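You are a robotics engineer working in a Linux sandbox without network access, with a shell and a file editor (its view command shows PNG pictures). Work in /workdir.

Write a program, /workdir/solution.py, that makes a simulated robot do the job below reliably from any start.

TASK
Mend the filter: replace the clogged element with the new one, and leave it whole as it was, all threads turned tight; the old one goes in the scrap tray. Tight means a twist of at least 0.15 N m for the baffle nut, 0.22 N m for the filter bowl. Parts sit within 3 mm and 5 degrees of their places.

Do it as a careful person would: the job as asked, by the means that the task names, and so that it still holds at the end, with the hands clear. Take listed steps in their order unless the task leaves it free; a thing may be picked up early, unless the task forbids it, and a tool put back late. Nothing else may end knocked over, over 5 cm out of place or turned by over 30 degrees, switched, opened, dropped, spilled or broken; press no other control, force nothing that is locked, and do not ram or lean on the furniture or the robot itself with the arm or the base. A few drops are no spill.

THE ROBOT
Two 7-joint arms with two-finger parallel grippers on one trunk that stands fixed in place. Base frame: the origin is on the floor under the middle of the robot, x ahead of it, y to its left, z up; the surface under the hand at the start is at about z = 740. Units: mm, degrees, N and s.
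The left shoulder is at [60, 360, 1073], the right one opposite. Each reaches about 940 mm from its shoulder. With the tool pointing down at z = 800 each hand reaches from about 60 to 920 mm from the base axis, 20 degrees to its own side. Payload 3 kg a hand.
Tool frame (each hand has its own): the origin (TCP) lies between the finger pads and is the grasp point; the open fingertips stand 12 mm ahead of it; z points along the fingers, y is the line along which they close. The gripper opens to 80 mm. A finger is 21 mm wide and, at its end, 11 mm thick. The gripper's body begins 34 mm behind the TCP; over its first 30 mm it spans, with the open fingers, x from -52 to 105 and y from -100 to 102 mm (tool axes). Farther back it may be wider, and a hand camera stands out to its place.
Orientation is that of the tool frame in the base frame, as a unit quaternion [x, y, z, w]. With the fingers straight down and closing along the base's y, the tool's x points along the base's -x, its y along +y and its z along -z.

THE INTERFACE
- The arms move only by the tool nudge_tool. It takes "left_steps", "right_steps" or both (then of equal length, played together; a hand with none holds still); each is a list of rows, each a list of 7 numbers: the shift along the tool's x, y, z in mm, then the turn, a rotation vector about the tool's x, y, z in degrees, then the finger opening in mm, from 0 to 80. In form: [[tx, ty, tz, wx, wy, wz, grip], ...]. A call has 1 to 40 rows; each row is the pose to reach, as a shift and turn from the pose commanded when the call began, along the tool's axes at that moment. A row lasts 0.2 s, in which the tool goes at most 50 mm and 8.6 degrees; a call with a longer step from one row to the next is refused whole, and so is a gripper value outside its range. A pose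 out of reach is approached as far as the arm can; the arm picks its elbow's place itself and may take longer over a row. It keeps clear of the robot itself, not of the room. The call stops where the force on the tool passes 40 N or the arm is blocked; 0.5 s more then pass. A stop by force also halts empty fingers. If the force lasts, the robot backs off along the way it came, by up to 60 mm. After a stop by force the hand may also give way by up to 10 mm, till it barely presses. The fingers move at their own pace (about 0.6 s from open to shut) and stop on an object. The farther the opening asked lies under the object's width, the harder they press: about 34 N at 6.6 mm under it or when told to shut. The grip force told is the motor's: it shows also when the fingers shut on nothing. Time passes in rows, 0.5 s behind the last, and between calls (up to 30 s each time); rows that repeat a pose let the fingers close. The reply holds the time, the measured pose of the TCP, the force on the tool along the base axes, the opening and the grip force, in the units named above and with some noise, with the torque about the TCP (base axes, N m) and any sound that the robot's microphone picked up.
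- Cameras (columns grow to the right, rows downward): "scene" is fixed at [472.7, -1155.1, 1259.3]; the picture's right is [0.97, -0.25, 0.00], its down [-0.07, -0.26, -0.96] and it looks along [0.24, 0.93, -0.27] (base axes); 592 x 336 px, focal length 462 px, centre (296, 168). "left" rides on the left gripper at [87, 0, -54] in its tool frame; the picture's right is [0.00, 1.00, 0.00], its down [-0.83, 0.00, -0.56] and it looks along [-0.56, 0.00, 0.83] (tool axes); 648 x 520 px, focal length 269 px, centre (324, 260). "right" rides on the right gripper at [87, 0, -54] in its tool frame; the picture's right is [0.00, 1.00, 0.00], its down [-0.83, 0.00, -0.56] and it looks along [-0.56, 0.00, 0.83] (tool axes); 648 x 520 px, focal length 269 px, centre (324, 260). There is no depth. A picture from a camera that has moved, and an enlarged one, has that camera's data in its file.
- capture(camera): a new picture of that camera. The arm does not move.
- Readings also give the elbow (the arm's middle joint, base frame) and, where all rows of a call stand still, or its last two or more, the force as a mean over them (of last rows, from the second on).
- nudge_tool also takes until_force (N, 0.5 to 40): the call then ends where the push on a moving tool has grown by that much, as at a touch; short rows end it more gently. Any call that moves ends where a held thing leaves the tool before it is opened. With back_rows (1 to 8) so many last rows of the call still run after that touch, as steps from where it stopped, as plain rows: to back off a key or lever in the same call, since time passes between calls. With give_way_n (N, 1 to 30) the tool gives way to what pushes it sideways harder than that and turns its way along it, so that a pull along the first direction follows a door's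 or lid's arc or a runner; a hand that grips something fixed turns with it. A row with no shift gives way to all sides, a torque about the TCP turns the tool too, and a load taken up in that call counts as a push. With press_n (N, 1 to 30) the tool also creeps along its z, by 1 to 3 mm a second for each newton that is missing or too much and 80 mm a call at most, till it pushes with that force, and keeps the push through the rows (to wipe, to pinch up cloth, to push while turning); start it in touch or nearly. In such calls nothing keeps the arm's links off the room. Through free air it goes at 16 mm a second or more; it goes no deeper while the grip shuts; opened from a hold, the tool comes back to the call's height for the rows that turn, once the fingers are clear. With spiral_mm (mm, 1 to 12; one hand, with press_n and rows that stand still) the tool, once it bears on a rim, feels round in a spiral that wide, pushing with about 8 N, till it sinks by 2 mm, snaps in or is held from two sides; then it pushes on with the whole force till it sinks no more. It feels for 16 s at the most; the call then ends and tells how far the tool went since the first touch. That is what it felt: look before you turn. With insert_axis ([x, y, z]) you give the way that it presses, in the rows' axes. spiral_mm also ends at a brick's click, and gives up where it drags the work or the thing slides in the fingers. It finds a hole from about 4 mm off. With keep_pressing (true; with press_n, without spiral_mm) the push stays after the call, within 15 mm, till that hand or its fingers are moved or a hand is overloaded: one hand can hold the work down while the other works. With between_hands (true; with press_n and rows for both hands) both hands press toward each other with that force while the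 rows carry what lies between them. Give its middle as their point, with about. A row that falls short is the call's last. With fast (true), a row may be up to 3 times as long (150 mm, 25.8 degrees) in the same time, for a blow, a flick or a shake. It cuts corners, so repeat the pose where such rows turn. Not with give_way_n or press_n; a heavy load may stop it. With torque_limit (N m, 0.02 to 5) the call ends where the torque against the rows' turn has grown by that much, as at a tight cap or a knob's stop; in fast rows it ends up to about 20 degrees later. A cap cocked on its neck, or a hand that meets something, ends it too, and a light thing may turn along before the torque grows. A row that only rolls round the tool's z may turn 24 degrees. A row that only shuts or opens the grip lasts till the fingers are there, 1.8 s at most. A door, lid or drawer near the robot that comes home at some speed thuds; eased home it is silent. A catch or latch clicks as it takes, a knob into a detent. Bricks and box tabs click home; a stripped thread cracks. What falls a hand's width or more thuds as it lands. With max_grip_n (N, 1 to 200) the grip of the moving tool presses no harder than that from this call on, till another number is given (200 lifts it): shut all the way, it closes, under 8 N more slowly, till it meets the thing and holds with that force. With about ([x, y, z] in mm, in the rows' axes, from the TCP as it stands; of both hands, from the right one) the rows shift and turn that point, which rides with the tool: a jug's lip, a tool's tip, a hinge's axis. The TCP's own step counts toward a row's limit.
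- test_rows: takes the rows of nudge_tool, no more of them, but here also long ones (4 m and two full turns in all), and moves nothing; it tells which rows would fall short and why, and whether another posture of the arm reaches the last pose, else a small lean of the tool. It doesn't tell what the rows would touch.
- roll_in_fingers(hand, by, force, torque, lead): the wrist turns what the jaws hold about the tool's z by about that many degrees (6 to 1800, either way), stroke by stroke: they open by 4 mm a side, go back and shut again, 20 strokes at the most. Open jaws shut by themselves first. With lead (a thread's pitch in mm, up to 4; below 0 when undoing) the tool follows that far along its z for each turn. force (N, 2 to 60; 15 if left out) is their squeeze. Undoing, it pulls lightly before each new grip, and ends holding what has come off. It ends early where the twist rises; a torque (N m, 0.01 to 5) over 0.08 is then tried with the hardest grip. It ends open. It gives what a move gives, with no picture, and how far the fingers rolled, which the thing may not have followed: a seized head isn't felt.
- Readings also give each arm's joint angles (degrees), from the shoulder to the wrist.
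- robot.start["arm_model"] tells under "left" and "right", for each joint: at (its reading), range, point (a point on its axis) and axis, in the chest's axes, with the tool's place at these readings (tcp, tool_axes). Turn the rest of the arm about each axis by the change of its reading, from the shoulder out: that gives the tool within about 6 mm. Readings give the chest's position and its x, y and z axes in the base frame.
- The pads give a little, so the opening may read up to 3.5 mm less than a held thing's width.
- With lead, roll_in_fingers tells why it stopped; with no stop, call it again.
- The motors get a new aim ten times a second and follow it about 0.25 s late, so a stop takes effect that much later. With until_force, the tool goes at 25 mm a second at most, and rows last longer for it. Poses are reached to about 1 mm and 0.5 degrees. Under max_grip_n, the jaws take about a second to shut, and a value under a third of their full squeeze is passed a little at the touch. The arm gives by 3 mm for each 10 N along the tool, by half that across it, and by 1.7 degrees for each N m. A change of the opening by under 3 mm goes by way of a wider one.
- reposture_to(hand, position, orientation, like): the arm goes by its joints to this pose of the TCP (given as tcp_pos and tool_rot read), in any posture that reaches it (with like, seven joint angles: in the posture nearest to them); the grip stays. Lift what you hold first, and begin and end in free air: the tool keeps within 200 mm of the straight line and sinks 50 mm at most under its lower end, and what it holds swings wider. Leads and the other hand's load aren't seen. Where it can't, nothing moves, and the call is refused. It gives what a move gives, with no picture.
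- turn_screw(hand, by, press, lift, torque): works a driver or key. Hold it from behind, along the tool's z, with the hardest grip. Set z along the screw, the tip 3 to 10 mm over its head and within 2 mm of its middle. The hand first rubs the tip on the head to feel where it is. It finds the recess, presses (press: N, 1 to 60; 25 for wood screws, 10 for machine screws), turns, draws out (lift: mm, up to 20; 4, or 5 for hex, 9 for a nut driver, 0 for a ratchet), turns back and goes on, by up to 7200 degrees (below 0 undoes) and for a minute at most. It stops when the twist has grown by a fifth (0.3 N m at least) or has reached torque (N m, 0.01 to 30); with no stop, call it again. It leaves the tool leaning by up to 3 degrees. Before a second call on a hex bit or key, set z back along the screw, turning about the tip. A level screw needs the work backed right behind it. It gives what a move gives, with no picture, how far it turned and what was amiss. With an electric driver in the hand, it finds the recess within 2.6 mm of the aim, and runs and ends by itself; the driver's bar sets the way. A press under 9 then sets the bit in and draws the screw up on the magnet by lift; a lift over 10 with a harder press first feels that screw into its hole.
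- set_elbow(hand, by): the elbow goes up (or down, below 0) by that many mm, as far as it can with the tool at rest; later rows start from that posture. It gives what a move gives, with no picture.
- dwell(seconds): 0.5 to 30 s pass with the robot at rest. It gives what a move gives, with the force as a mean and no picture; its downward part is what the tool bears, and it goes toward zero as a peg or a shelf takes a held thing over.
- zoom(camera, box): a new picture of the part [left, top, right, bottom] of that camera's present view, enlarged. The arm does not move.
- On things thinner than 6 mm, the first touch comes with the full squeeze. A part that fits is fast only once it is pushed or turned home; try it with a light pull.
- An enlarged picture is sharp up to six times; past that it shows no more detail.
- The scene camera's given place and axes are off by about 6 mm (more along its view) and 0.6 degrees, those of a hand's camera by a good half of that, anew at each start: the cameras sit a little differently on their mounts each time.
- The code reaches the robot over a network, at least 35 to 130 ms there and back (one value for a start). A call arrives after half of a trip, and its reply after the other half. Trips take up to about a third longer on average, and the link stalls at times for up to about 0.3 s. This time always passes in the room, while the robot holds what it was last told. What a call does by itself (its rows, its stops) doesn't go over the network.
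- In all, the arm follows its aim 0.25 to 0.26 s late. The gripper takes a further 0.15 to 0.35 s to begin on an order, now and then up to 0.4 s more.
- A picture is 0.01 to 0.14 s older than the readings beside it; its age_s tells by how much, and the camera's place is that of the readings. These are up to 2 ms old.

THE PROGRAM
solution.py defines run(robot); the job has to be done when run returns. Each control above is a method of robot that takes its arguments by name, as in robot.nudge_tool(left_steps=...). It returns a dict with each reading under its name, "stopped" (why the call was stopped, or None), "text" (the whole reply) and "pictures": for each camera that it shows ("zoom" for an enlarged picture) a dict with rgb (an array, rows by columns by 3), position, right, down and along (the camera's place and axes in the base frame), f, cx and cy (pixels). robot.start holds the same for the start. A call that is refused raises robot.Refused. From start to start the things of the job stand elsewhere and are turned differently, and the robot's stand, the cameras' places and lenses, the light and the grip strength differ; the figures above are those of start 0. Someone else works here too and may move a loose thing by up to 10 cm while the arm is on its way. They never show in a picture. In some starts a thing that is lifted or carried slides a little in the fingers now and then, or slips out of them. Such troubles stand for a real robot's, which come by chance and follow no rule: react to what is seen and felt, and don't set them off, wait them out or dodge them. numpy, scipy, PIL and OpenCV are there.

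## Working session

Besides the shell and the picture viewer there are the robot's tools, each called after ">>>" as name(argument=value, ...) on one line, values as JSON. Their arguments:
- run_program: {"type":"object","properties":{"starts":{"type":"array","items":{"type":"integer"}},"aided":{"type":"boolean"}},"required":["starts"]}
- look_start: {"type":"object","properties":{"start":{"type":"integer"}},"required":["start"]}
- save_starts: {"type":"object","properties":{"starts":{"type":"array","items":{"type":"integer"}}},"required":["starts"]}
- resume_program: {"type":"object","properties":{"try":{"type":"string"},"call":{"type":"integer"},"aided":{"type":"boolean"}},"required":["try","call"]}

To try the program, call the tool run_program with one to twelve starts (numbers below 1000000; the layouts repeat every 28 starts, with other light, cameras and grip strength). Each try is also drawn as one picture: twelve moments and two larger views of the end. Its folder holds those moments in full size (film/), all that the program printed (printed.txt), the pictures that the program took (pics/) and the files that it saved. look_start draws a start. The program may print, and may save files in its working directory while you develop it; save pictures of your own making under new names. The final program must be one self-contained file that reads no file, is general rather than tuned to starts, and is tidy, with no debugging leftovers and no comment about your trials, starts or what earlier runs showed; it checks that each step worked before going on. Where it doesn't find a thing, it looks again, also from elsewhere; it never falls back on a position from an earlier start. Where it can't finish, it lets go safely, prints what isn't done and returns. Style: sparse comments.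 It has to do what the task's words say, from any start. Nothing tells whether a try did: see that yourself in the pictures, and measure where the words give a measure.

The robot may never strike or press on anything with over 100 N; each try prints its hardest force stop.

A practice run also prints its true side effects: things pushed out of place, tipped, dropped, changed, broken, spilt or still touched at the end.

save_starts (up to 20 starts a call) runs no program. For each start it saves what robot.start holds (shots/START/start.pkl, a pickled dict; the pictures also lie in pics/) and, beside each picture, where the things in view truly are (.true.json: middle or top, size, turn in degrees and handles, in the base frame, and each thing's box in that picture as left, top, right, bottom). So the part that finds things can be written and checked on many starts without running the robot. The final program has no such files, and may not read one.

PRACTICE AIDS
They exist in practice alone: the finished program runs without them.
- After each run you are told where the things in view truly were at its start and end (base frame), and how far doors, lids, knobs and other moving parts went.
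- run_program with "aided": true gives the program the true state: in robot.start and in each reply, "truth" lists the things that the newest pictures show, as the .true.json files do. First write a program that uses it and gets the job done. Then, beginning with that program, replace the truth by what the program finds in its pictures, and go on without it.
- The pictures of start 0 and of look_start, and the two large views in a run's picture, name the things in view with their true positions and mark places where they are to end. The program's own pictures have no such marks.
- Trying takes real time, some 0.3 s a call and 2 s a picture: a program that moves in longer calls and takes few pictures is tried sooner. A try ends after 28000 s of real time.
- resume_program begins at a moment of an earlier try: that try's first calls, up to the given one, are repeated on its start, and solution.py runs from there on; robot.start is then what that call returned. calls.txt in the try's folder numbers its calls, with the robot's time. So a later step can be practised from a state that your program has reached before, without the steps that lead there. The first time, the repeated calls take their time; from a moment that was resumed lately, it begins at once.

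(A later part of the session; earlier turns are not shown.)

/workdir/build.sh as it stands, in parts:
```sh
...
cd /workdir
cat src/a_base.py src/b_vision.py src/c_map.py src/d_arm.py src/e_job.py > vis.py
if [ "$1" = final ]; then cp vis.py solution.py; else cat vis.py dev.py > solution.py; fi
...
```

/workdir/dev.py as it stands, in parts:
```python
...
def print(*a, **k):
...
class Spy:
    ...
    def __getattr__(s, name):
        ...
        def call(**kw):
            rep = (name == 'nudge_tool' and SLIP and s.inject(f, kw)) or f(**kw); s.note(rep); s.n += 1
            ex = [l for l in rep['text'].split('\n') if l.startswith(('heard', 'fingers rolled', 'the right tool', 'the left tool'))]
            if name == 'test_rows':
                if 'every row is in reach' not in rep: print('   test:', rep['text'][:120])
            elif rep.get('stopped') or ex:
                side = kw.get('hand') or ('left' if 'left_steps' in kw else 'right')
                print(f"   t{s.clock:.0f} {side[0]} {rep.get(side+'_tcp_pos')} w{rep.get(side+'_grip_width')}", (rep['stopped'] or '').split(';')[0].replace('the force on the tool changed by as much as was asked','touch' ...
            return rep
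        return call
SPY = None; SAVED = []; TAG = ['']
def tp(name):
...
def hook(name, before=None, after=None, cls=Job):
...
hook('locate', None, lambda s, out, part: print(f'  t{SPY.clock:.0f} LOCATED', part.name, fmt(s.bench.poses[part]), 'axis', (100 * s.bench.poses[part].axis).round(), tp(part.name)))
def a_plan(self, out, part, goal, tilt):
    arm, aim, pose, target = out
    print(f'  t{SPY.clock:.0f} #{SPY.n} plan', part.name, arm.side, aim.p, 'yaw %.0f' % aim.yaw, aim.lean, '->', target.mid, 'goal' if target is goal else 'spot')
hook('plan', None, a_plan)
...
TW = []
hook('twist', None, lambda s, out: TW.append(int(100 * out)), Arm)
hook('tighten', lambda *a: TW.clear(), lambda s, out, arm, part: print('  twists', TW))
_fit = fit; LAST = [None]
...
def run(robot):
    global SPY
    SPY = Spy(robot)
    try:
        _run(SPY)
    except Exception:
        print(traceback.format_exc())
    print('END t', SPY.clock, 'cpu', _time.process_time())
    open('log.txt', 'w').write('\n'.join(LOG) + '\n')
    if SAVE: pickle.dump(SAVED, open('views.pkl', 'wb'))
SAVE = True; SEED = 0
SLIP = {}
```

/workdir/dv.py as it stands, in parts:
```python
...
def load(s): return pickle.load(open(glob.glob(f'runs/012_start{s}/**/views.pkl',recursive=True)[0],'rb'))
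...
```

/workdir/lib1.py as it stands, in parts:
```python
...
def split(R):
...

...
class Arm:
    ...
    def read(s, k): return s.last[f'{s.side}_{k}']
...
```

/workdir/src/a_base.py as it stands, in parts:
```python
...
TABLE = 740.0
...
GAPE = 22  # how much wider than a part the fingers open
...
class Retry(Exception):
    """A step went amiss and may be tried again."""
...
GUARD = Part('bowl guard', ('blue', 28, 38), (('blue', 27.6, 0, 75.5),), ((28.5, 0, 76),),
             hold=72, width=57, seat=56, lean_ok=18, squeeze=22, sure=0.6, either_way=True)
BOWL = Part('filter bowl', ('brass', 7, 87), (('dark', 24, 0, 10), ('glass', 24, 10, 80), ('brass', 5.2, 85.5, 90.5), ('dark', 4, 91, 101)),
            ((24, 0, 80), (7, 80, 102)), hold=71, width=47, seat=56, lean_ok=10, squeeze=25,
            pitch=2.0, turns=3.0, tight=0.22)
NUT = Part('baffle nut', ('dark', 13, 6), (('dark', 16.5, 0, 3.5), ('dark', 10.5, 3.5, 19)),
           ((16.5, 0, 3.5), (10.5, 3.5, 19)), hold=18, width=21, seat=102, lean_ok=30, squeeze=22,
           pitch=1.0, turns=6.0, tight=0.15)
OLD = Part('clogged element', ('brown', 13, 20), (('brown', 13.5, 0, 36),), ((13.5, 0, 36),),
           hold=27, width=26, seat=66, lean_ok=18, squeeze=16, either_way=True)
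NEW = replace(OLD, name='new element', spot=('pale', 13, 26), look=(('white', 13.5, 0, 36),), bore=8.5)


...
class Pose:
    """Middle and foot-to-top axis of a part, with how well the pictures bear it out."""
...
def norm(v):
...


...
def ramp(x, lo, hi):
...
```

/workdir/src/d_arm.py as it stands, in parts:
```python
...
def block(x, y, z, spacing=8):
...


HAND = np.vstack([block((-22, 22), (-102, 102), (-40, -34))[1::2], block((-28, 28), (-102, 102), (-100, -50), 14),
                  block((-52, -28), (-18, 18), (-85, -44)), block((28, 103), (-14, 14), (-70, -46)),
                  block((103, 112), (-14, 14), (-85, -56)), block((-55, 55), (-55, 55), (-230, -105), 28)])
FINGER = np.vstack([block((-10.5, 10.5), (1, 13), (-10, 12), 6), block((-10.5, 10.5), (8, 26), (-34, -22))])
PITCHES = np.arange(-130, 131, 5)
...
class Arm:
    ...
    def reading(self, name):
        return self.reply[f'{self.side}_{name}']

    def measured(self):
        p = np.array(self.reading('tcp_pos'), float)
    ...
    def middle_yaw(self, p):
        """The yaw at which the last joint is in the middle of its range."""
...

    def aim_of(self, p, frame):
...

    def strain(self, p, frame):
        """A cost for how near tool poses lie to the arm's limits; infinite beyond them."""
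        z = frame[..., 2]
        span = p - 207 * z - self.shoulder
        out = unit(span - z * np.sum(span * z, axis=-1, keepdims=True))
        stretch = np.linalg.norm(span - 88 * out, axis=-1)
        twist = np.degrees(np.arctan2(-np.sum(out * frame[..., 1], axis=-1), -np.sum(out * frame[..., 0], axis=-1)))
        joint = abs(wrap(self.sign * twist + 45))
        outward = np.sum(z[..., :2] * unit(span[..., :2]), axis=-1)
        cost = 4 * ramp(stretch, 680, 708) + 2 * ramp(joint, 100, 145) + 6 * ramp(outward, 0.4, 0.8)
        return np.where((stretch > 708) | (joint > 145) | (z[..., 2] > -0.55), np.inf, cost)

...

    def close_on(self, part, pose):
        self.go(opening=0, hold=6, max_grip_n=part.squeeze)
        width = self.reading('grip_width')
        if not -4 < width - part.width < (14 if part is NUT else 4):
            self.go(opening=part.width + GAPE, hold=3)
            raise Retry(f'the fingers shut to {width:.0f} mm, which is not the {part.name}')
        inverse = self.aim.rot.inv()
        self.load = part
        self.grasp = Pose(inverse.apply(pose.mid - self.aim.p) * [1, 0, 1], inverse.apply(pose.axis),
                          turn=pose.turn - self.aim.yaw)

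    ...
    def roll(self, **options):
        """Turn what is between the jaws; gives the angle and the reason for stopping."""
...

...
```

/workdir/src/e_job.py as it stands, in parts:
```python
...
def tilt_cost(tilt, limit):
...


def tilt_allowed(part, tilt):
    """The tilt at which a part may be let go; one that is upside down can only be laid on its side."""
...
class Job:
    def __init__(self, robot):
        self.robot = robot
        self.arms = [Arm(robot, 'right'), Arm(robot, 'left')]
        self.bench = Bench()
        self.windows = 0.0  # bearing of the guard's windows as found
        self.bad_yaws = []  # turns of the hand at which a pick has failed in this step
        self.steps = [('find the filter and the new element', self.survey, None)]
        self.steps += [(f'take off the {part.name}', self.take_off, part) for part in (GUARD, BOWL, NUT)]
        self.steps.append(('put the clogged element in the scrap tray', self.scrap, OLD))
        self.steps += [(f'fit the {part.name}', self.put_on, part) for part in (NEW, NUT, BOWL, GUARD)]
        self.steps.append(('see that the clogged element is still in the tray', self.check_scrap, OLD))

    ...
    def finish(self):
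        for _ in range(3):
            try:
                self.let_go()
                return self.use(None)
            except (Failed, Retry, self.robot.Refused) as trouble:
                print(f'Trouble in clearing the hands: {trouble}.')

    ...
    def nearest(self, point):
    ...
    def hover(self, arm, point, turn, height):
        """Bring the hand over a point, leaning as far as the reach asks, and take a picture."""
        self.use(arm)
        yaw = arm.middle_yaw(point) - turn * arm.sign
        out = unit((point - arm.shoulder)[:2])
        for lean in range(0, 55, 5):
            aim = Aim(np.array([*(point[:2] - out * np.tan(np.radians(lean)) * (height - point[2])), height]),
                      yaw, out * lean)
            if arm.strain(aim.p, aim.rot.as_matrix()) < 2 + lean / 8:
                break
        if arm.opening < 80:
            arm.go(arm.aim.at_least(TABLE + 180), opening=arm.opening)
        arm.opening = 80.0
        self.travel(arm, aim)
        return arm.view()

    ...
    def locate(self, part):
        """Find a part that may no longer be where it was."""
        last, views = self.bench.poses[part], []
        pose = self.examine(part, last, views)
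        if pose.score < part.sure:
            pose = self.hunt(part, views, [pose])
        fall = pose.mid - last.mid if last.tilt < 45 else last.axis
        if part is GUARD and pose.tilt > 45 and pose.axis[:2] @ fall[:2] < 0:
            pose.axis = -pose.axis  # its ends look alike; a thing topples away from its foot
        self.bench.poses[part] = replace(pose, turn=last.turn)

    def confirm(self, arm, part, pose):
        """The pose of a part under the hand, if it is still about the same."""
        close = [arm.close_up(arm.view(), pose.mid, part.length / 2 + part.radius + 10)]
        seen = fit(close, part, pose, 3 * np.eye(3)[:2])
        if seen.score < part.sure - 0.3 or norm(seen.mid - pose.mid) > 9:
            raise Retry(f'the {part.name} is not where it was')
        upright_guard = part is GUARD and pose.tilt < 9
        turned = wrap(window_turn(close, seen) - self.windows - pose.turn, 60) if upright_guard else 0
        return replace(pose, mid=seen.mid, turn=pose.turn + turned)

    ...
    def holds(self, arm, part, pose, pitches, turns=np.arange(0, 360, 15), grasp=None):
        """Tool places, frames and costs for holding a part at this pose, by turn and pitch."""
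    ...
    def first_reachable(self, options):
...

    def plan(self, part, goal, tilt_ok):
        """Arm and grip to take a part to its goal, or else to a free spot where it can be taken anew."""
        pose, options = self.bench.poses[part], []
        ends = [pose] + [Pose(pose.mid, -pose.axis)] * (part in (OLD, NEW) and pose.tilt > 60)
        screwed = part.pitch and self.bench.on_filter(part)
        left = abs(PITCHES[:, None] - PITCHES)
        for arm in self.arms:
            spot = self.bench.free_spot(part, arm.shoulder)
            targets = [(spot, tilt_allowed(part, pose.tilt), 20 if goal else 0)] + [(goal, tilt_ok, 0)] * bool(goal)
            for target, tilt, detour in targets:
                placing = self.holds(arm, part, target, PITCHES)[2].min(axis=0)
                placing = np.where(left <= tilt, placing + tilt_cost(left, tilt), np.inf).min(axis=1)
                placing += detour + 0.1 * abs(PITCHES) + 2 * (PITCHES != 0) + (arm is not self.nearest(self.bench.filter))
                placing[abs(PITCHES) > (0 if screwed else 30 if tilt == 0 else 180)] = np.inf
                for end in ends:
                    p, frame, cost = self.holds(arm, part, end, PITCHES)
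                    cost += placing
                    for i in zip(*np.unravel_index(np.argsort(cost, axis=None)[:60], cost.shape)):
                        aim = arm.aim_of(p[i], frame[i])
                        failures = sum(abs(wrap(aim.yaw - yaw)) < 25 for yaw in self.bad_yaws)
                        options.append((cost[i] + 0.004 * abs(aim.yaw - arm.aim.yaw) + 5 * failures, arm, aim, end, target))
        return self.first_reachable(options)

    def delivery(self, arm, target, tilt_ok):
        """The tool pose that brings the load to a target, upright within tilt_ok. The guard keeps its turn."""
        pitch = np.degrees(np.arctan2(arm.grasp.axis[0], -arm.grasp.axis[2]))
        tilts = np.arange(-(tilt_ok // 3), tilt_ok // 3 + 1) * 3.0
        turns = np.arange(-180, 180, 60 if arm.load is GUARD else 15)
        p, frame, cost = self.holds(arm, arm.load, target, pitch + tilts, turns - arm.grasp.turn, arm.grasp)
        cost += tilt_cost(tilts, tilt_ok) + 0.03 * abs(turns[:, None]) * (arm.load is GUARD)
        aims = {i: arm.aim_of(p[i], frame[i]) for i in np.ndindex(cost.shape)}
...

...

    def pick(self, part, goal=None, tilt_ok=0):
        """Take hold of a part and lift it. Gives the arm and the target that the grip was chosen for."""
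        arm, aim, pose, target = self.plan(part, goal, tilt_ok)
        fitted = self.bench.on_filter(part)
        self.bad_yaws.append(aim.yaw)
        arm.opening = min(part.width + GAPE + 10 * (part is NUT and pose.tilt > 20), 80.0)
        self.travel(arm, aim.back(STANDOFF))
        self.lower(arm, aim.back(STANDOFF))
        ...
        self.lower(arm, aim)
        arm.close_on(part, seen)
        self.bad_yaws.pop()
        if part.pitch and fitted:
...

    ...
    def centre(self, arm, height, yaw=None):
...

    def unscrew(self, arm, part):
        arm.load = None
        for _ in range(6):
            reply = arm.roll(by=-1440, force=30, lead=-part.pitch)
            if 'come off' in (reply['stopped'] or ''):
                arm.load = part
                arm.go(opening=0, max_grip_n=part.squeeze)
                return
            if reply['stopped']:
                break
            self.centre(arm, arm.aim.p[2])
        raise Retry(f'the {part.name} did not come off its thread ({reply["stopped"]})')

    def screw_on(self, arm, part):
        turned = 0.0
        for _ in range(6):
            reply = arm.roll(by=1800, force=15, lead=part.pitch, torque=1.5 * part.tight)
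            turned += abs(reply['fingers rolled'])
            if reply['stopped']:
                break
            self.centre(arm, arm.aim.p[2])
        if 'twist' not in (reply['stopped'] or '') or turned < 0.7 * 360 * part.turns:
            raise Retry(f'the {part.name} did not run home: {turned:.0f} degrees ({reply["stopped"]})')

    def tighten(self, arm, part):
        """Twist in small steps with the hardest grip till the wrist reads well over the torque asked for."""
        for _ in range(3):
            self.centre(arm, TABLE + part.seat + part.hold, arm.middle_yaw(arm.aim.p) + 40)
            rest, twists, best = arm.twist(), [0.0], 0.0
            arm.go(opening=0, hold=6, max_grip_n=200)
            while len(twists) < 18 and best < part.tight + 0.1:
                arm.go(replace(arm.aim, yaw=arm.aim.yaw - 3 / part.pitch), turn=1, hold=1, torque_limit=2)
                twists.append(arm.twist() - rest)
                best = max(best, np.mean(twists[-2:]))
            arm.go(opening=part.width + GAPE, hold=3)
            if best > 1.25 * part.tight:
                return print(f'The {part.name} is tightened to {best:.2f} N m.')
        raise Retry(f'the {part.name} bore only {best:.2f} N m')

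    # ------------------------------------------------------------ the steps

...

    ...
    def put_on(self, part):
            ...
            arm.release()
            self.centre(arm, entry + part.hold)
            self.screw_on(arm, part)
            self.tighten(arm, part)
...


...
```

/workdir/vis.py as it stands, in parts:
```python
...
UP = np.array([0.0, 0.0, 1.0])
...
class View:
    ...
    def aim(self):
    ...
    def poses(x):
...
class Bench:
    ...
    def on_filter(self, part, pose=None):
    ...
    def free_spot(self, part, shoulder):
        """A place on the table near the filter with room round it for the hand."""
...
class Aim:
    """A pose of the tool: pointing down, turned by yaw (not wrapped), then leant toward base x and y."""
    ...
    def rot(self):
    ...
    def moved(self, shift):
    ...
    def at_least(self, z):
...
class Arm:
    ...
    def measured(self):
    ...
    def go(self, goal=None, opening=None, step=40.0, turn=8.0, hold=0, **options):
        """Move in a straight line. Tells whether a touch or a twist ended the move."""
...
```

View /tmp/hand.png

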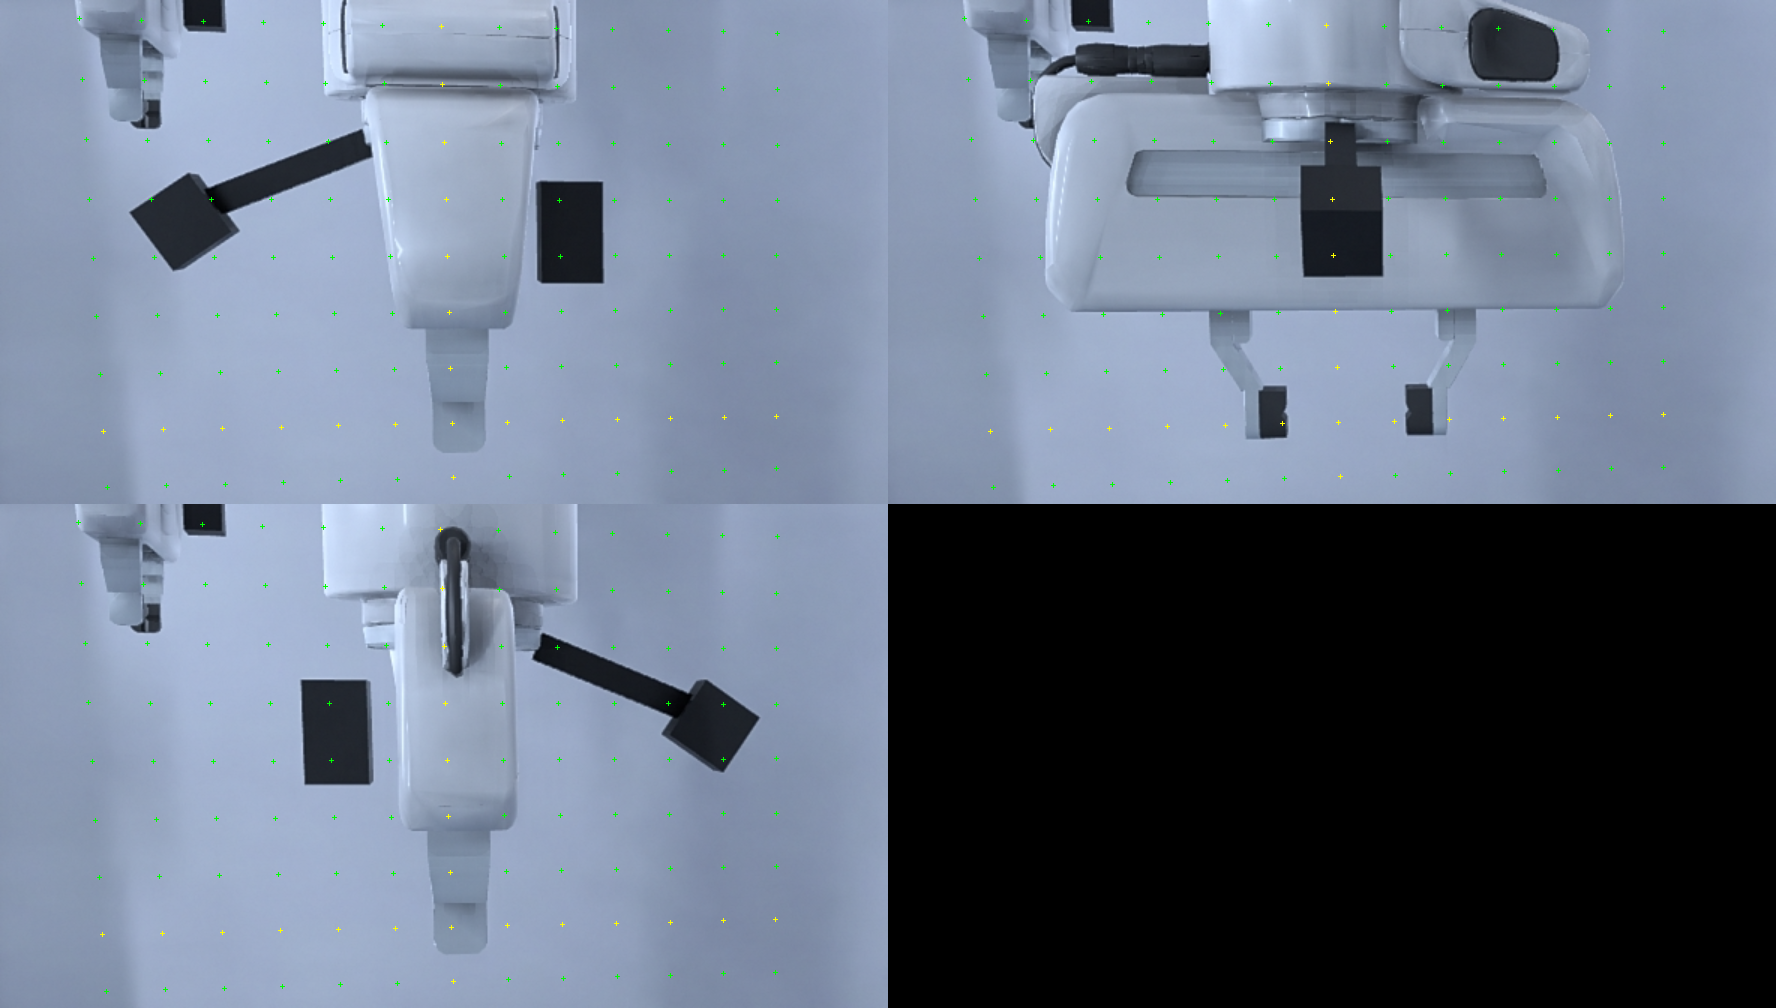

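```bash
cd /workdir && ls runs/018_start11/film runs/018_start23/film | head -40 | tr '\n' ' '; python3 - <<'EOF'
import cv2,glob,numpy as np
f=sorted(glob.glob('runs/018_start23/film/*.png'))
ims=[cv2.imread(x) for x in f]
print([ (x.split('/')[-1],i.shape) for x,i in zip(f,ims)][:3])
ims=[cv2.resize(i,(592,336)) for i in ims[:12]]
cv2.imwrite('/tmp/f.png',np.vstack([np.hstack(ims[3:6]),np.hstack(ims[6:9]),np.hstack(ims[9:12])]))
EOF
```

```text
runs/018_start11/film: 00_0s.png 01_17s.png 02_40s.png 03_78s.png 04_101s.png 05_125s.png 06_224s.png 07_348s.png 08_499s.png 09_586s.png 10_688s.png 11_794s.png  runs/018_start23/film: 00_0s.png 01_25s.png 02_71s.png 03_99s.png 04_197s.png 05_339s.png 06_517s.png 07_609s.png 08_790s.png 09_1087s.png 10_1321s.png 11_1612s.png [('00_0s.png', (400, 640, 3)), ('01_25s.png', (400, 640, 3)), ('02_71s.png', (400, 640, 3))]
```

View /tmp/f.png

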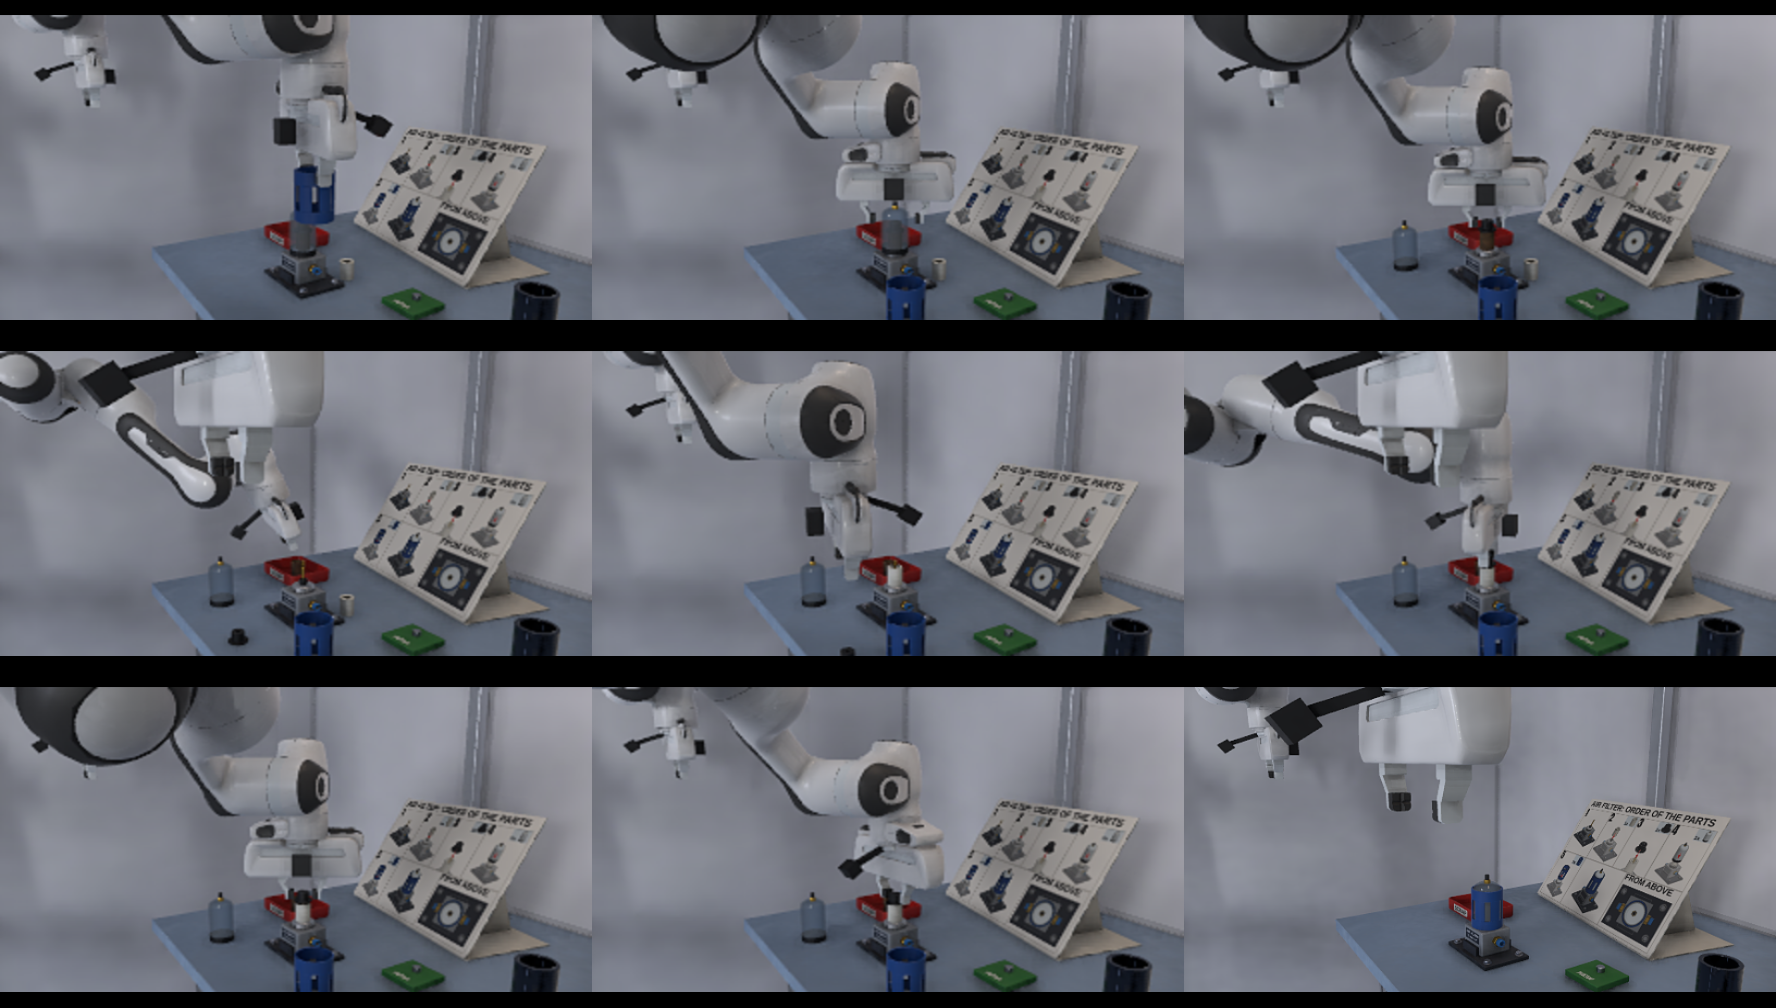

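```bash
cd /workdir && cat > /tmp/exp3.py <<'EOF'

def run(robot):
    arm = Arm(robot, 'right')
    out = open('log.txt', 'w')
    tip = np.array([730.0, -90.0, 898.0])
    arm.opening = 20
    arm.go(arm.aim.at_least(1000), hold=3)
    for x in (-70, -58, -45, -35, 35, 45, 60, 80, 100, 115):
        row = []
        for y in (0, 22, 32, 48, 70):
            yaw = 180 if x < 0 else 0
            a = Aim(tip, yaw, np.zeros(2))
            yaw = 0 if x < 0 else 180
            a = Aim(tip, yaw, np.zeros(2))
            a = a.moved(-a.rot.apply([x, y, 0]))
            if abs(arm.aim.yaw - yaw) > 10:
                arm.go(arm.aim.at_least(960)); arm.go(a.at_least(960))
            arm.go(a.moved(-25 * UP), hold=1)
            t = arm.go(a.moved(-75 * UP), step=3, until_force=3)
            q = arm.aim.rot.inv().apply(tip - arm.measured().p)
            row.append(f"{q[2]:4.0f}{'*' if t else ' '}")
            arm.go(a.moved(-25 * UP))
        print(f'x={x:4d}', ' '.join(row), file=out)
    arm.go(arm.aim.at_least(1000))
    out.close()
EOF
cat vis.py /tmp/exp3.py > solution.py
```

```text
(no output)
```

>>> run_program(starts=[23], aided=true)

```text
start 23: the program crashed; ended at 103 s after 65 calls; force stops 1, the hardest at 40 N; side effects: flt guard is still touched; picture: runs/021_start23/film.png
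truly, at the start (base frame, mm): new element middle [802.0, -124.0, 758.0], turned 155.0 degrees; baffle nut middle [730.0, -90.0, 852.0], turned -90.0 degrees; filter bowl middle [730.0, -90.0, 847.0], turned -90.0 degrees; bowl guard middle [730.0, -90.0, 834.0], turned -90.0 degrees; clogged element middle [730.0, -90.0, 824.0], turned -90.0 degrees; flt scrap top [830.0, 100.0, 744.0], turned -90.0 degrees; front cap middle [689.0, -485.0, 766.0], turned -90.0 degrees
truly, at the end (base frame, mm): new element middle [802.0, -124.0, 758.0], turned 155.0 degrees; baffle nut middle [730.0, -90.0, 852.0], turned -90.0 degrees; filter bowl middle [730.0, -90.0, 847.0], turned -90.0 degrees; bowl guard middle [730.0, -90.0, 834.0], turned -24.0 degrees; clogged element middle [730.0, -90.0, 824.0], turned -90.0 degrees; flt scrap top [830.0, 100.0, 744.0], turned -90.0 degrees; spares block middle [820.0, -270.0, 751.0], turned -90.0 degrees; scrap tray middle [830.0, 100.0, 755.0], turned -90.0 degrees; leaflet middle [1080.0, -81.0, 873.0], turned -101.0 degrees; black barrel middle [802.0, -473.0, 809.0], turned 0.0 degrees; front cap middle [689.0, -485.0, 766.0], turned -90.0 degrees; barrel board middle [740.0, -510.0, 752.0], turned -90.0 degrees
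Traceback (most recent call last):
  File "solution.py", line 1199, in run
    arm.go(a.moved(-25 * UP), hold=1)
    ~~~~~~^^^^^^^^^^^^^^^^^^^^^^^^^^^
  File "solution.py", line 696, in go
    raise Retry(f'the {self.side} arm did not arrive ({self.reply["stopped"] or "out of reach"})')
<run_path>.Retry: the right arm did not arrive (stopped in row 4 (right hand): the force on the tool passed its limit at 40 N (the readings are from after the stop); the commanded pose is now the measured one)
```

```bash
cd /workdir && cat runs/021_start23/log.txt
```

```text
x= -70  -63*  -65*  -70*  -66*  -69*
x= -58  -55*  -59*  -59*  -58*  -59*
x= -45  -44*  -50*  -48*  -41*  -43*
x= -35  -29*  -27*  -26*  -30*  -33*
```

```bash
cd /workdir && grep -h -A12 '"piston rod"' shots/23/pics/*.true.json shots/6/pics/*.true.json | tr -d ' \n' | cut -c1-300; echo; python3 - <<'EOF'
import json,glob
for f in glob.glob('/workdir/shots/*/pics/*.true.json'):
    j=json.load(open(f))
    j=j if isinstance(j,list) else j.get('things',j)
    for t in j:
        if t['name'] in('piston rod','black barrel') and '/12/' in f: print(f,t)
EOF
```

```text
{"time_s":0.0,"things":[{"name":"newelement","centre":[666.0,-64.0,758.0],"size":[27.0,27.0,36.0],"yaw":-132.0,"tilt":0,"foot_top_z":[740.0,776.0],"box":[159,232,190,261]},{"name":"bafflenut","centre":[730.0,-90.0,852.0],"size":[33.0,33.0,19.0],"yaw":-90.0,"tilt":0,"foot_top_z":[842.0,861.0],"box":[
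```

```bash
cd /workdir && python3 - <<'EOF'
import json,glob
seen=set()
for f in glob.glob('/workdir/shots/6/pics/*.true.json'):
    for t in json.load(open(f))['things']:
        if t['name'] not in seen: seen.add(t['name']); print(t['name'],t['centre'],t['size'],t['foot_top_z'])
EOF
```

```text
new element [666.0, -64.0, 758.0] [27.0, 27.0, 36.0] [740.0, 776.0]
baffle nut [730.0, -90.0, 852.0] [33.0, 33.0, 19.0] [842.0, 861.0]
filter bowl [730.0, -90.0, 847.0] [48.0, 48.0, 102.0] [796.0, 898.0]
bowl guard [730.0, -90.0, 834.0] [57.0, 57.0, 76.0] [796.0, 872.0]
clogged element [730.0, -90.0, 824.0] [27.0, 27.0, 36.0] [806.0, 842.0]Traceback (most recent call last):
  File "<stdin>", line 5, in <module>
KeyError: 'centre'
```

```bash
cd /workdir && python3 - <<'EOF'
import json,glob
seen=set()
for f in glob.glob('/workdir/shots/6/pics/*.true.json'):
    for t in json.load(open(f))['things']:
        if t['name'] not in seen: seen.add(t['name']); print(t['name'],t.get('centre'),t.get('size'),t.get('foot_top_z'))
EOF
```

```text
new element [666.0, -64.0, 758.0] [27.0, 27.0, 36.0] [740.0, 776.0]
baffle nut [730.0, -90.0, 852.0] [33.0, 33.0, 19.0] [842.0, 861.0]
filter bowl [730.0, -90.0, 847.0] [48.0, 48.0, 102.0] [796.0, 898.0]
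bowl guard [730.0, -90.0, 834.0] [57.0, 57.0, 76.0] [796.0, 872.0]
clogged element [730.0, -90.0, 824.0] [27.0, 27.0, 36.0] [806.0, 842.0]
flt scrap None [122.0, 92.0] None
front cap [689.0, -485.0, 766.0] [56.0, 69.0, 28.0] [752.0, 780.0]
black barrel [802.0, -473.0, 809.0] [47.0, 47.0, 118.0] [750.0, 868.0]
scrap tray [830.0, 100.0, 755.0] [130.0, 100.0, 30.0] [740.0, 770.0]
buffer ring [695.0, -555.0, 766.0] [28.0, 28.0, 16.0] [758.0, 774.0]
barrel board [740.0, -510.0, 752.0] [150.0, 200.0, 24.0] [740.0, 764.0]
piston rod [802.0, -552.0, 843.0] [35.0, 35.0, 186.0] [750.0, 936.0]
spares block [820.0, -270.0, 751.0] [70.0, 70.0, 23.0] [740.0, 763.0]
```

```bash
cd /workdir && cat > /tmp/exp3.py <<'EOF'

def run(robot):
    arm = Arm(robot, 'right')
    out = open('log.txt', 'w')
    tip = np.array([802.0, -552.0, 936.0])
    arm.opening = 4
    arm.go(arm.aim.at_least(1040), hold=3)
    for x in (-65, -55, -45, -35, 35, 45, 60, 80, 100, 120):
        row = []
        for y in (0, 24, 34, 48, 66, 90):
            yaw = 0 if x < 0 else 180
            a = Aim(tip, yaw, np.zeros(2))
            a = a.moved(-a.rot.apply([x, y * np.sign(x), 0]))
            if abs(x) < 40 and y > 50:
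                row.append('    -'); continue
            if abs(arm.aim.yaw - yaw) > 10:
                arm.go(arm.aim.at_least(1040)); arm.go(a.at_least(1040))
            arm.go(a.moved(-15 * UP), hold=1)
            t = arm.go(a.moved(-62 * UP), step=3, until_force=2.5)
            q = arm.aim.rot.inv().apply(tip - arm.measured().p)
            row.append(f"{q[2]:4.0f}{'*' if t else ' '}")
            arm.go(a.moved(-15 * UP))
        print(f'x={x:4d}', ' '.join(row), file=out, flush=True)
    arm.go(arm.aim.at_least(1040))
    out.close()
EOF
cat vis.py /tmp/exp3.py > solution.py
```

```text
(no output)
```

>>> run_program(starts=[6], aided=true)

```text
start 6: the program ran to its end; ended at 328 s after 173 calls; force stops 0; side effects: none; picture: runs/022_start6/film.png
truly, at the start (base frame, mm): new element middle [666.0, -64.0, 758.0], turned -132.0 degrees; baffle nut middle [730.0, -90.0, 852.0], turned -90.0 degrees; filter bowl middle [730.0, -90.0, 847.0], turned -90.0 degrees; bowl guard middle [730.0, -90.0, 834.0], turned -90.0 degrees; clogged element middle [730.0, -90.0, 824.0], turned -90.0 degrees; flt scrap top [830.0, 100.0, 744.0], turned -90.0 degrees; front cap middle [689.0, -485.0, 766.0], turned -90.0 degrees; black barrel middle [802.0, -473.0, 809.0], turned 0.0 degrees; scrap tray middle [830.0, 100.0, 755.0], turned -90.0 degrees; buffer ring middle [695.0, -555.0, 766.0], turned 0.0 degrees; barrel board middle [740.0, -510.0, 752.0], turned -90.0 degrees; piston rod middle [802.0, -552.0, 843.0], turned 0.0 degrees; spares block middle [820.0, -270.0, 751.0], turned -90.0 degrees
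truly, at the end (base frame, mm): new element middle [666.0, -64.0, 758.0], turned -132.0 degrees; baffle nut middle [730.0, -90.0, 852.0], turned -90.0 degrees; filter bowl middle [730.0, -90.0, 847.0], turned -90.0 degrees; bowl guard middle [730.0, -90.0, 834.0], turned -90.0 degrees; clogged element middle [730.0, -90.0, 824.0], turned -90.0 degrees; flt scrap top [830.0, 100.0, 744.0], turned -90.0 degrees; black barrel middle [802.0, -473.0, 809.0], turned 0.0 degrees; front cap middle [689.0, -485.0, 766.0], turned -90.0 degrees; piston rod middle [802.0, -552.0, 843.0], turned 0.0 degrees; buffer ring middle [695.0, -555.0, 766.0], turned 0.0 degrees; barrel board middle [740.0, -510.0, 752.0], turned -90.0 degrees; rear cap middle [693.0, -680.0, 837.0], turned -90.0 degrees; spares block middle [820.0, -270.0, 751.0], turned -90.0 degrees; scrap tray middle [830.0, 100.0, 755.0], turned -90.0 degrees
```

```bash
cd /workdir && cat runs/022_start6/log.txt
```

```text
x= -65  -62   -61   -62   -62   -63   -63 
x= -55  -44*  -63   -61   -61   -61   -62 
x= -45  -45*  -63   -61   -62   -62   -61 
x= -35  -45*  -34*  -63   -42*     -     -
x=  35  -48*  -61   -40*  -35*     -     -
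x=  45  -61   -58*  -57*  -62   -61   -62 
x=  60  -61   -61   -62   -62   -61   -62 
x=  80  -57*  -61   -61   -62   -62   -61 
x= 100  -62   -64   -61   -61   -63   -61 
x= 120  -62   -62   -62   -62   -61   -62 
```

```bash
cd /workdir && python3 - <<'EOF'
import re
def sub(path, old, new, count=1):
    s=open(path).read(); assert old in s, (path, old); open(path,'w').write(s.replace(old,new,count))
sub('src/d_arm.py', """HAND = np.vstack([block((-22, 22), (-102, 102), (-40, -34))[1::2], block((-28, 28), (-102, 102), (-100, -50), 14),
                  block((-52, -28), (-18, 18), (-85, -44)), block((28, 103), (-14, 14), (-70, -46)),
                  block((103, 112), (-14, 14), (-85, -56)), block((-55, 55), (-55, 55), (-230, -105), 28)])""",
"""HAND = np.vstack([block((-31, 31), (-102, 102), (-40, -34), 10)[1::2], block((-41, 41), (-102, 102), (-92, -42), 14),
                  block((-53, -45), (-18, 18), (-85, -44)), block((48, 103), (-14, 14), (-70, -46)),
                  block((103, 112), (-14, 14), (-85, -56)), block((-55, 55), (-55, 55), (-230, -105), 28)])""")
sub('src/d_arm.py', "2 * ramp(joint, 100, 145)", "3 * ramp(joint, 100, 155)")
sub('src/d_arm.py', "(joint > 145)", "(joint > 155)")
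sub('src/d_arm.py', """    def close_on(self, part, pose):
        self.go(opening=0, hold=6, max_grip_n=part.squeeze)
        width = self.reading('grip_width')
        if not -4 < width - part.width < (14 if part is NUT else 4):
            self.go(opening=part.width + GAPE, hold=3)
            raise Retry(f'the fingers shut to {width:.0f} mm, which is not the {part.name}')
""", """    def shut(self, part, force):
        self.go(opening=0, hold=6, max_grip_n=force)
        width = self.reading('grip_width')
        if not -4 < width - part.width < (14 if part is NUT else 4):
            self.go(opening=part.width + GAPE, hold=3)
            raise Retry(f'the fingers shut to {width:.0f} mm, which is not the {part.name}')

    def take(self, part, pose):
        self.shut(part, part.squeeze)
""")
sub('src/d_arm.py', """        \"\"\"Turn what is between the jaws; gives the angle and the reason for stopping.\"\"\"""", """        \"\"\"Turn what is between the jaws. Gives the angle, and the reason for stopping if there was one.\"\"\"""")
sub('src/d_arm.py', """        return self.reply

    def twist""", """        return abs(self.reply['fingers rolled']), self.reply['stopped'] or ''

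    def twist""")
sub('src/a_base.py', "look=(('white', 13.5, 0, 36),), bore=8.5)", "look=(('white', 13.5, 0, 36),),\n              bore=8.5, sure=0.6)")
J='src/e_job.py'
sub(J, "        self.bad_yaws = []  # turns of the hand at which a pick has failed in this step", "        self.misses = []  # orientations of the hand in which a pick has failed in this step")
sub(J, "        self.bad_yaws = []\n", "        self.misses = []\n")
sub(J, "self.bad_yaws.append(aim.yaw)", "self.misses.append(aim.rot.as_matrix())")
sub(J, "self.bad_yaws.pop()", "self.misses.pop()")
sub(J, "arm.close_on(part, seen)", "arm.take(part, seen)")
sub(J, "if seen.score < part.sure - 0.3 or", "if seen.score < part.sure - 0.35 or")
sub(J, """        if pose.score < part.sure:
            pose = self.hunt""", """        if pose.score < part.sure - 0.2 * (norm(pose.mid - last.mid) < 5):
            pose = self.hunt""")
sub(J, """        if arm.opening < 80:
            arm.go(arm.aim.at_least(TABLE + 180), opening=arm.opening)
        arm.opening = 80.0
""", """        if arm.aim.p[2] < TABLE + 160:
            arm.go(arm.aim.at_least(TABLE + 160))
        arm.opening = 80.0
""")
s=open(J).read()
a=s.index("    def plan(self"); b=s.index("    def delivery(self")
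s=s[:a]+'''    def plan(self, part, goal, tilt_ok, detour):
        """Arm and grip to take a part to its goal, or at the cost of a detour to a spot where it can be taken anew."""
        pose, options = self.bench.poses[part], []
        ends = [pose] + [Pose(pose.mid, -pose.axis)] * (part in (OLD, NEW) and pose.tilt > 60)
        screwed = part.pitch and self.bench.on_filter(part)
        main, left = self.nearest(self.bench.filter), abs(PITCHES[:, None] - PITCHES)
        for arm in [main] if screwed else self.arms:
            targets = [(self.bench.free_spot(part, arm.shoulder), tilt_allowed(part, pose.tilt), detour)]
            if goal and (arm is main or not part.pitch):
                targets.append((goal, tilt_ok, 0))
            for target, tilt, extra in targets:
                placing = self.holds(arm, part, target, PITCHES)[2].min(axis=0)
                placing = np.where(left <= tilt, placing + tilt_cost(left, tilt), np.inf).min(axis=1)
                placing += extra + 0.1 * abs(PITCHES) + 2 * (PITCHES != 0) + (arm is not main)
                placing[abs(PITCHES) > (0 if screwed else 30 if tilt == 0 else 180)] = np.inf
                for end in ends:
                    p, frame, cost = self.holds(arm, part, end, PITCHES)
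                    cost += placing + sum(6 * ramp(np.sum(frame * miss, axis=(2, 3)), 2.7, 3) for miss in self.misses)
                    for i in zip(*np.unravel_index(np.argsort(cost, axis=None)[:30], cost.shape)):
                        aim = arm.aim_of(p[i], frame[i])
                        options.append((cost[i] + 0.004 * abs(aim.yaw - arm.aim.yaw), arm, aim, end, target))
        return self.first_reachable(options)

'''+s[b:]
s=s.replace("def pick(self, part, goal=None, tilt_ok=0):","def pick(self, part, goal=None, tilt_ok=0, detour=0):").replace("self.plan(part, goal, tilt_ok)","self.plan(part, goal, tilt_ok, detour)")
s=s.replace("""        for _ in range(3):
            arm, target = self.pick(part, goal, tilt_ok)""","""        for detour in (20, 60, 200):
            arm, target = self.pick(part, goal, tilt_ok, detour)""")
a=s.index("    def unscrew(self"); b=s.index("    # ------------------------------------------------------------ the steps")
s=s[:a]+'''    def unscrew(self, arm, part):
        """Roll a part off its thread, till it follows a light pull."""
        left = 360 * part.turns + 60
        for _ in range(12):
            arm.load = None
            rolled, stop = arm.roll(by=-min(max(left, 90), 1440), force=30, lead=-part.pitch)
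            left -= rolled
            if 'come off' not in stop:
                self.centre(arm, TABLE + part.seat + part.hold + part.pitch * (part.turns - max(left, 0) / 360))
            arm.shut(part, part.squeeze)
            if 'come off' in stop or (stop or left < 60) and not arm.go(arm.aim.moved(7 * UP), step=1, until_force=8):
                arm.load = part
                return
        raise Retry(f'the {part.name} did not come off its thread ({stop})')

    def screw_on(self, arm, part):
        turned = 0.0
        for _ in range(6):
            self.centre(arm, TABLE + part.seat + part.hold + part.pitch * max(part.turns - turned / 360, 0))
            arm.shut(part, 15)
            rolled, stop = arm.roll(by=1800, force=15, lead=part.pitch, torque=1.5 * part.tight)
            turned += rolled
            if stop or turned > 360 * (part.turns + 2):
                break
        if 'twist' not in stop or turned < 0.7 * 360 * part.turns:
            raise Retry(f'the {part.name} did not run home in {turned:.0f} degrees ({stop})')

    def tighten(self, arm, part):
        """Twist in small steps with the hardest grip, and end where the wrist reads well over the torque asked for."""
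        for _ in range(3):
            self.centre(arm, TABLE + part.seat + part.hold, arm.middle_yaw(arm.aim.p) + 60)
            rest, twists = arm.twist(), [0.0]
            arm.shut(part, 200)
            for margin in np.maximum(0.09 - 0.004 * np.arange(36), 0.03):
                arm.go(replace(arm.aim, yaw=arm.aim.yaw - 3 / part.pitch), turn=1, hold=1, torque_limit=2)
                twists.append(arm.twist() - rest)
                if np.mean(twists[-2:]) > part.tight + margin:
                    arm.go(opening=part.width + GAPE, hold=3)
                    return print(f'The {part.name} is tightened to {np.mean(twists[-2:]):.2f} N m.')
            arm.go(opening=part.width + GAPE, hold=3)
        raise Retry(f'the {part.name} did not get tight')

'''+s[b:]
s=s.replace("""            self.centre(arm, entry + part.hold)
            self.screw_on""","""            self.screw_on""")
open(J,'w').write(s)
D='dev.py'
sub(D,"def a_plan(self, out, part, goal, tilt):\n    arm, aim, pose, target = out\n","def a_plan(self, out, part, goal, tilt, detour):\n    arm, aim, pose, target = out\n    import copy; b = self.bench; PLANS.append(dict(n=SPY.n, part=part.name, poses={p.name: (q.mid, q.axis, q.turn) for p, q in b.poses.items()}, fixed=b.fixed.astype(np.int16), filter=b.filter, tray=b.tray, goal=goal and (goal.mid, goal.axis), tilt=tilt, detour=detour, shoulders=[a.shoulder for a in self.arms]))\n")
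sub(D,"SPY = None;","PLANS = []; SPY = None;")
sub(D,"    if SAVE: pickle.dump","    pickle.dump(PLANS, open('plans.pkl', 'wb'))\n    if SAVE: pickle.dump")
sub(D,"hook('tighten', lambda *a: TW.clear(), lambda s, out, arm, part: print('  twists', TW))","""def yaw_now(s, arm, part):
    s.robot.capture(camera=arm.side); return tp(part.name)
hook('screw_on', lambda s, arm, part: print('  engaged', yaw_now(s, arm, part)), lambda s, out, arm, part: print('  rolled', yaw_now(s, arm, part)))
hook('tighten', lambda *a: TW.clear(), lambda s, out, arm, part: print('  twists', TW, yaw_now(s, arm, part)))""")
sub(D,"""w{rep.get(side+'_grip_width')}",""","""w{rep.get(side+'_grip_width')} F{[int(x) for x in rep.get(side+'_wrist_force')]}",""")
sub(D,"SLIP = {}","SLIP = {p.name: 0.5 for p in (GUARD, BOWL, NUT, OLD, NEW)}")
EOF
./build.sh; cat /tmp/mock.py | head -80
```

```text
1187 vis.py
from common import *
import vis, pickle
class Mock:
    class Refused(Exception): pass
    def __init__(s,st):
        s.start=dict(pickle.load(open(f'/workdir/shots/{st}/start.pkl','rb'))); s.state={k:v for k,v in s.start.items() if k!='pictures'}; s.state['stopped']=None; s.job=None; s.t=0
    def test_rows(s,**k): return {'every row is in reach':1}
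    def dwell(s,seconds): 
        s.n=getattr(s,'n',0)+1
        return {**s.state,'left_wrist_torque':[0,0,s.n*0.02],'right_wrist_torque':[0,0,s.n*0.02]}
    def roll_in_fingers(s,hand,by,**k):
        return {**s.state,'stopped':'it has come off' if by<0 else 'the twist','fingers rolled':2000}
    def nudge_tool(s,**k):
        side='left' if 'left_steps' in k else 'right'; arm=[a for a in s.job.arms if a.side==side][0]
        rows=np.array(k[side+'_steps']); assert len(rows)<=40; s.t+=0.2*len(rows)+0.5
        prev=np.vstack([np.zeros(7),rows[:-1]])
        assert np.linalg.norm(rows[:,:3]-prev[:,:3],axis=1).max()<50
        assert np.degrees((Rot.from_rotvec(prev[:,3:6],degrees=True).inv()*Rot.from_rotvec(rows[:,3:6],degrees=True)).magnitude()).max()<8.6
        r=rows[-1]; p=arm.aim.p+arm.aim.rot.apply(r[:3]); R=arm.aim.rot*Rot.from_rotvec(r[3:6],degrees=True)
        st=dict(s.state); st['stopped']=None
        if k.get('until_force')==3: p=p+14*UP; st['stopped']='touch'
        y,l=yaw_and_lean(R); y=arm.middle_yaw(p)+wrap(y-arm.middle_yaw(p))
        st[side+'_tcp_pos']=p; st[side+'_tool_rot']=R.as_quat(); st[side+'_joint angles']=[0]*6+[arm.sign*(y-bearing(p-arm.shoulder))]
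        st[side+'_grip_width']=r[6] if r[6]>0 else s.part.width; st[side+'_gripper_force']=0 if r[6]>0 else 20
        s.state=st; return st
def trial(st,mod=None,quiet=False):
    T,P,allv,views=prep(st); r=Mock(st); job=Job(r); r.job=job; b=job.bench
    n=T['new element']; c=np.array(n['centre'])
    b.filter=P[:2]; b.poses={p:b.seated(p) for p in (OLD,NUT,BOWL,GUARD)}
    b.poses[NEW]=settle(views,NEW,search(views,NEW,[c[0]-30,c[1]-30,740],c+30)[0]); b.survey(views); b.tray=find_tray(views)
    if mod: mod(job)
    job.survey=lambda:None
    job.confirm=lambda arm,part,pose:pose
    job.hover=lambda arm,*a:views[0]
    op=job.plan; od=job.delivery; of=job.first_reachable
    def fr(o):
        job.c=min(x[0] for x in o); return of(o)
    def plan(part,g,t):
        r.part=part; t0=time.time(); o=op(part,g,t); a=o[1]
        if not quiet or part is NEW or part is OLD: print('  plan',part.name[:7],o[0].side,a.p.round(),round(a.yaw),a.lean.round(),'->',o[3].mid.round(),'c%.1f'%job.c,'%.1fs'%(time.time()-t0))
        return o
    def dl(arm,*a):
        o=od(arm,*a)
        if not quiet or r.part is NEW or r.part is OLD: print('       put',o.p.round(),round(o.yaw),o.lean.round(),'c%.1f'%job.c)
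        return o
    job.plan=plan; job.delivery=dl; job.first_reachable=fr
    print('start',st,'new',c,n['tilt']); vis.print=lambda *a:None if a[0].startswith(('Done','The')) else print(*a)
    job.do(); job.let_go(); print('  time',round(r.t))
if __name__=='__main__':
    for k,st in enumerate(map(int,sys.argv[1:])): trial(st,quiet=k>0)
```

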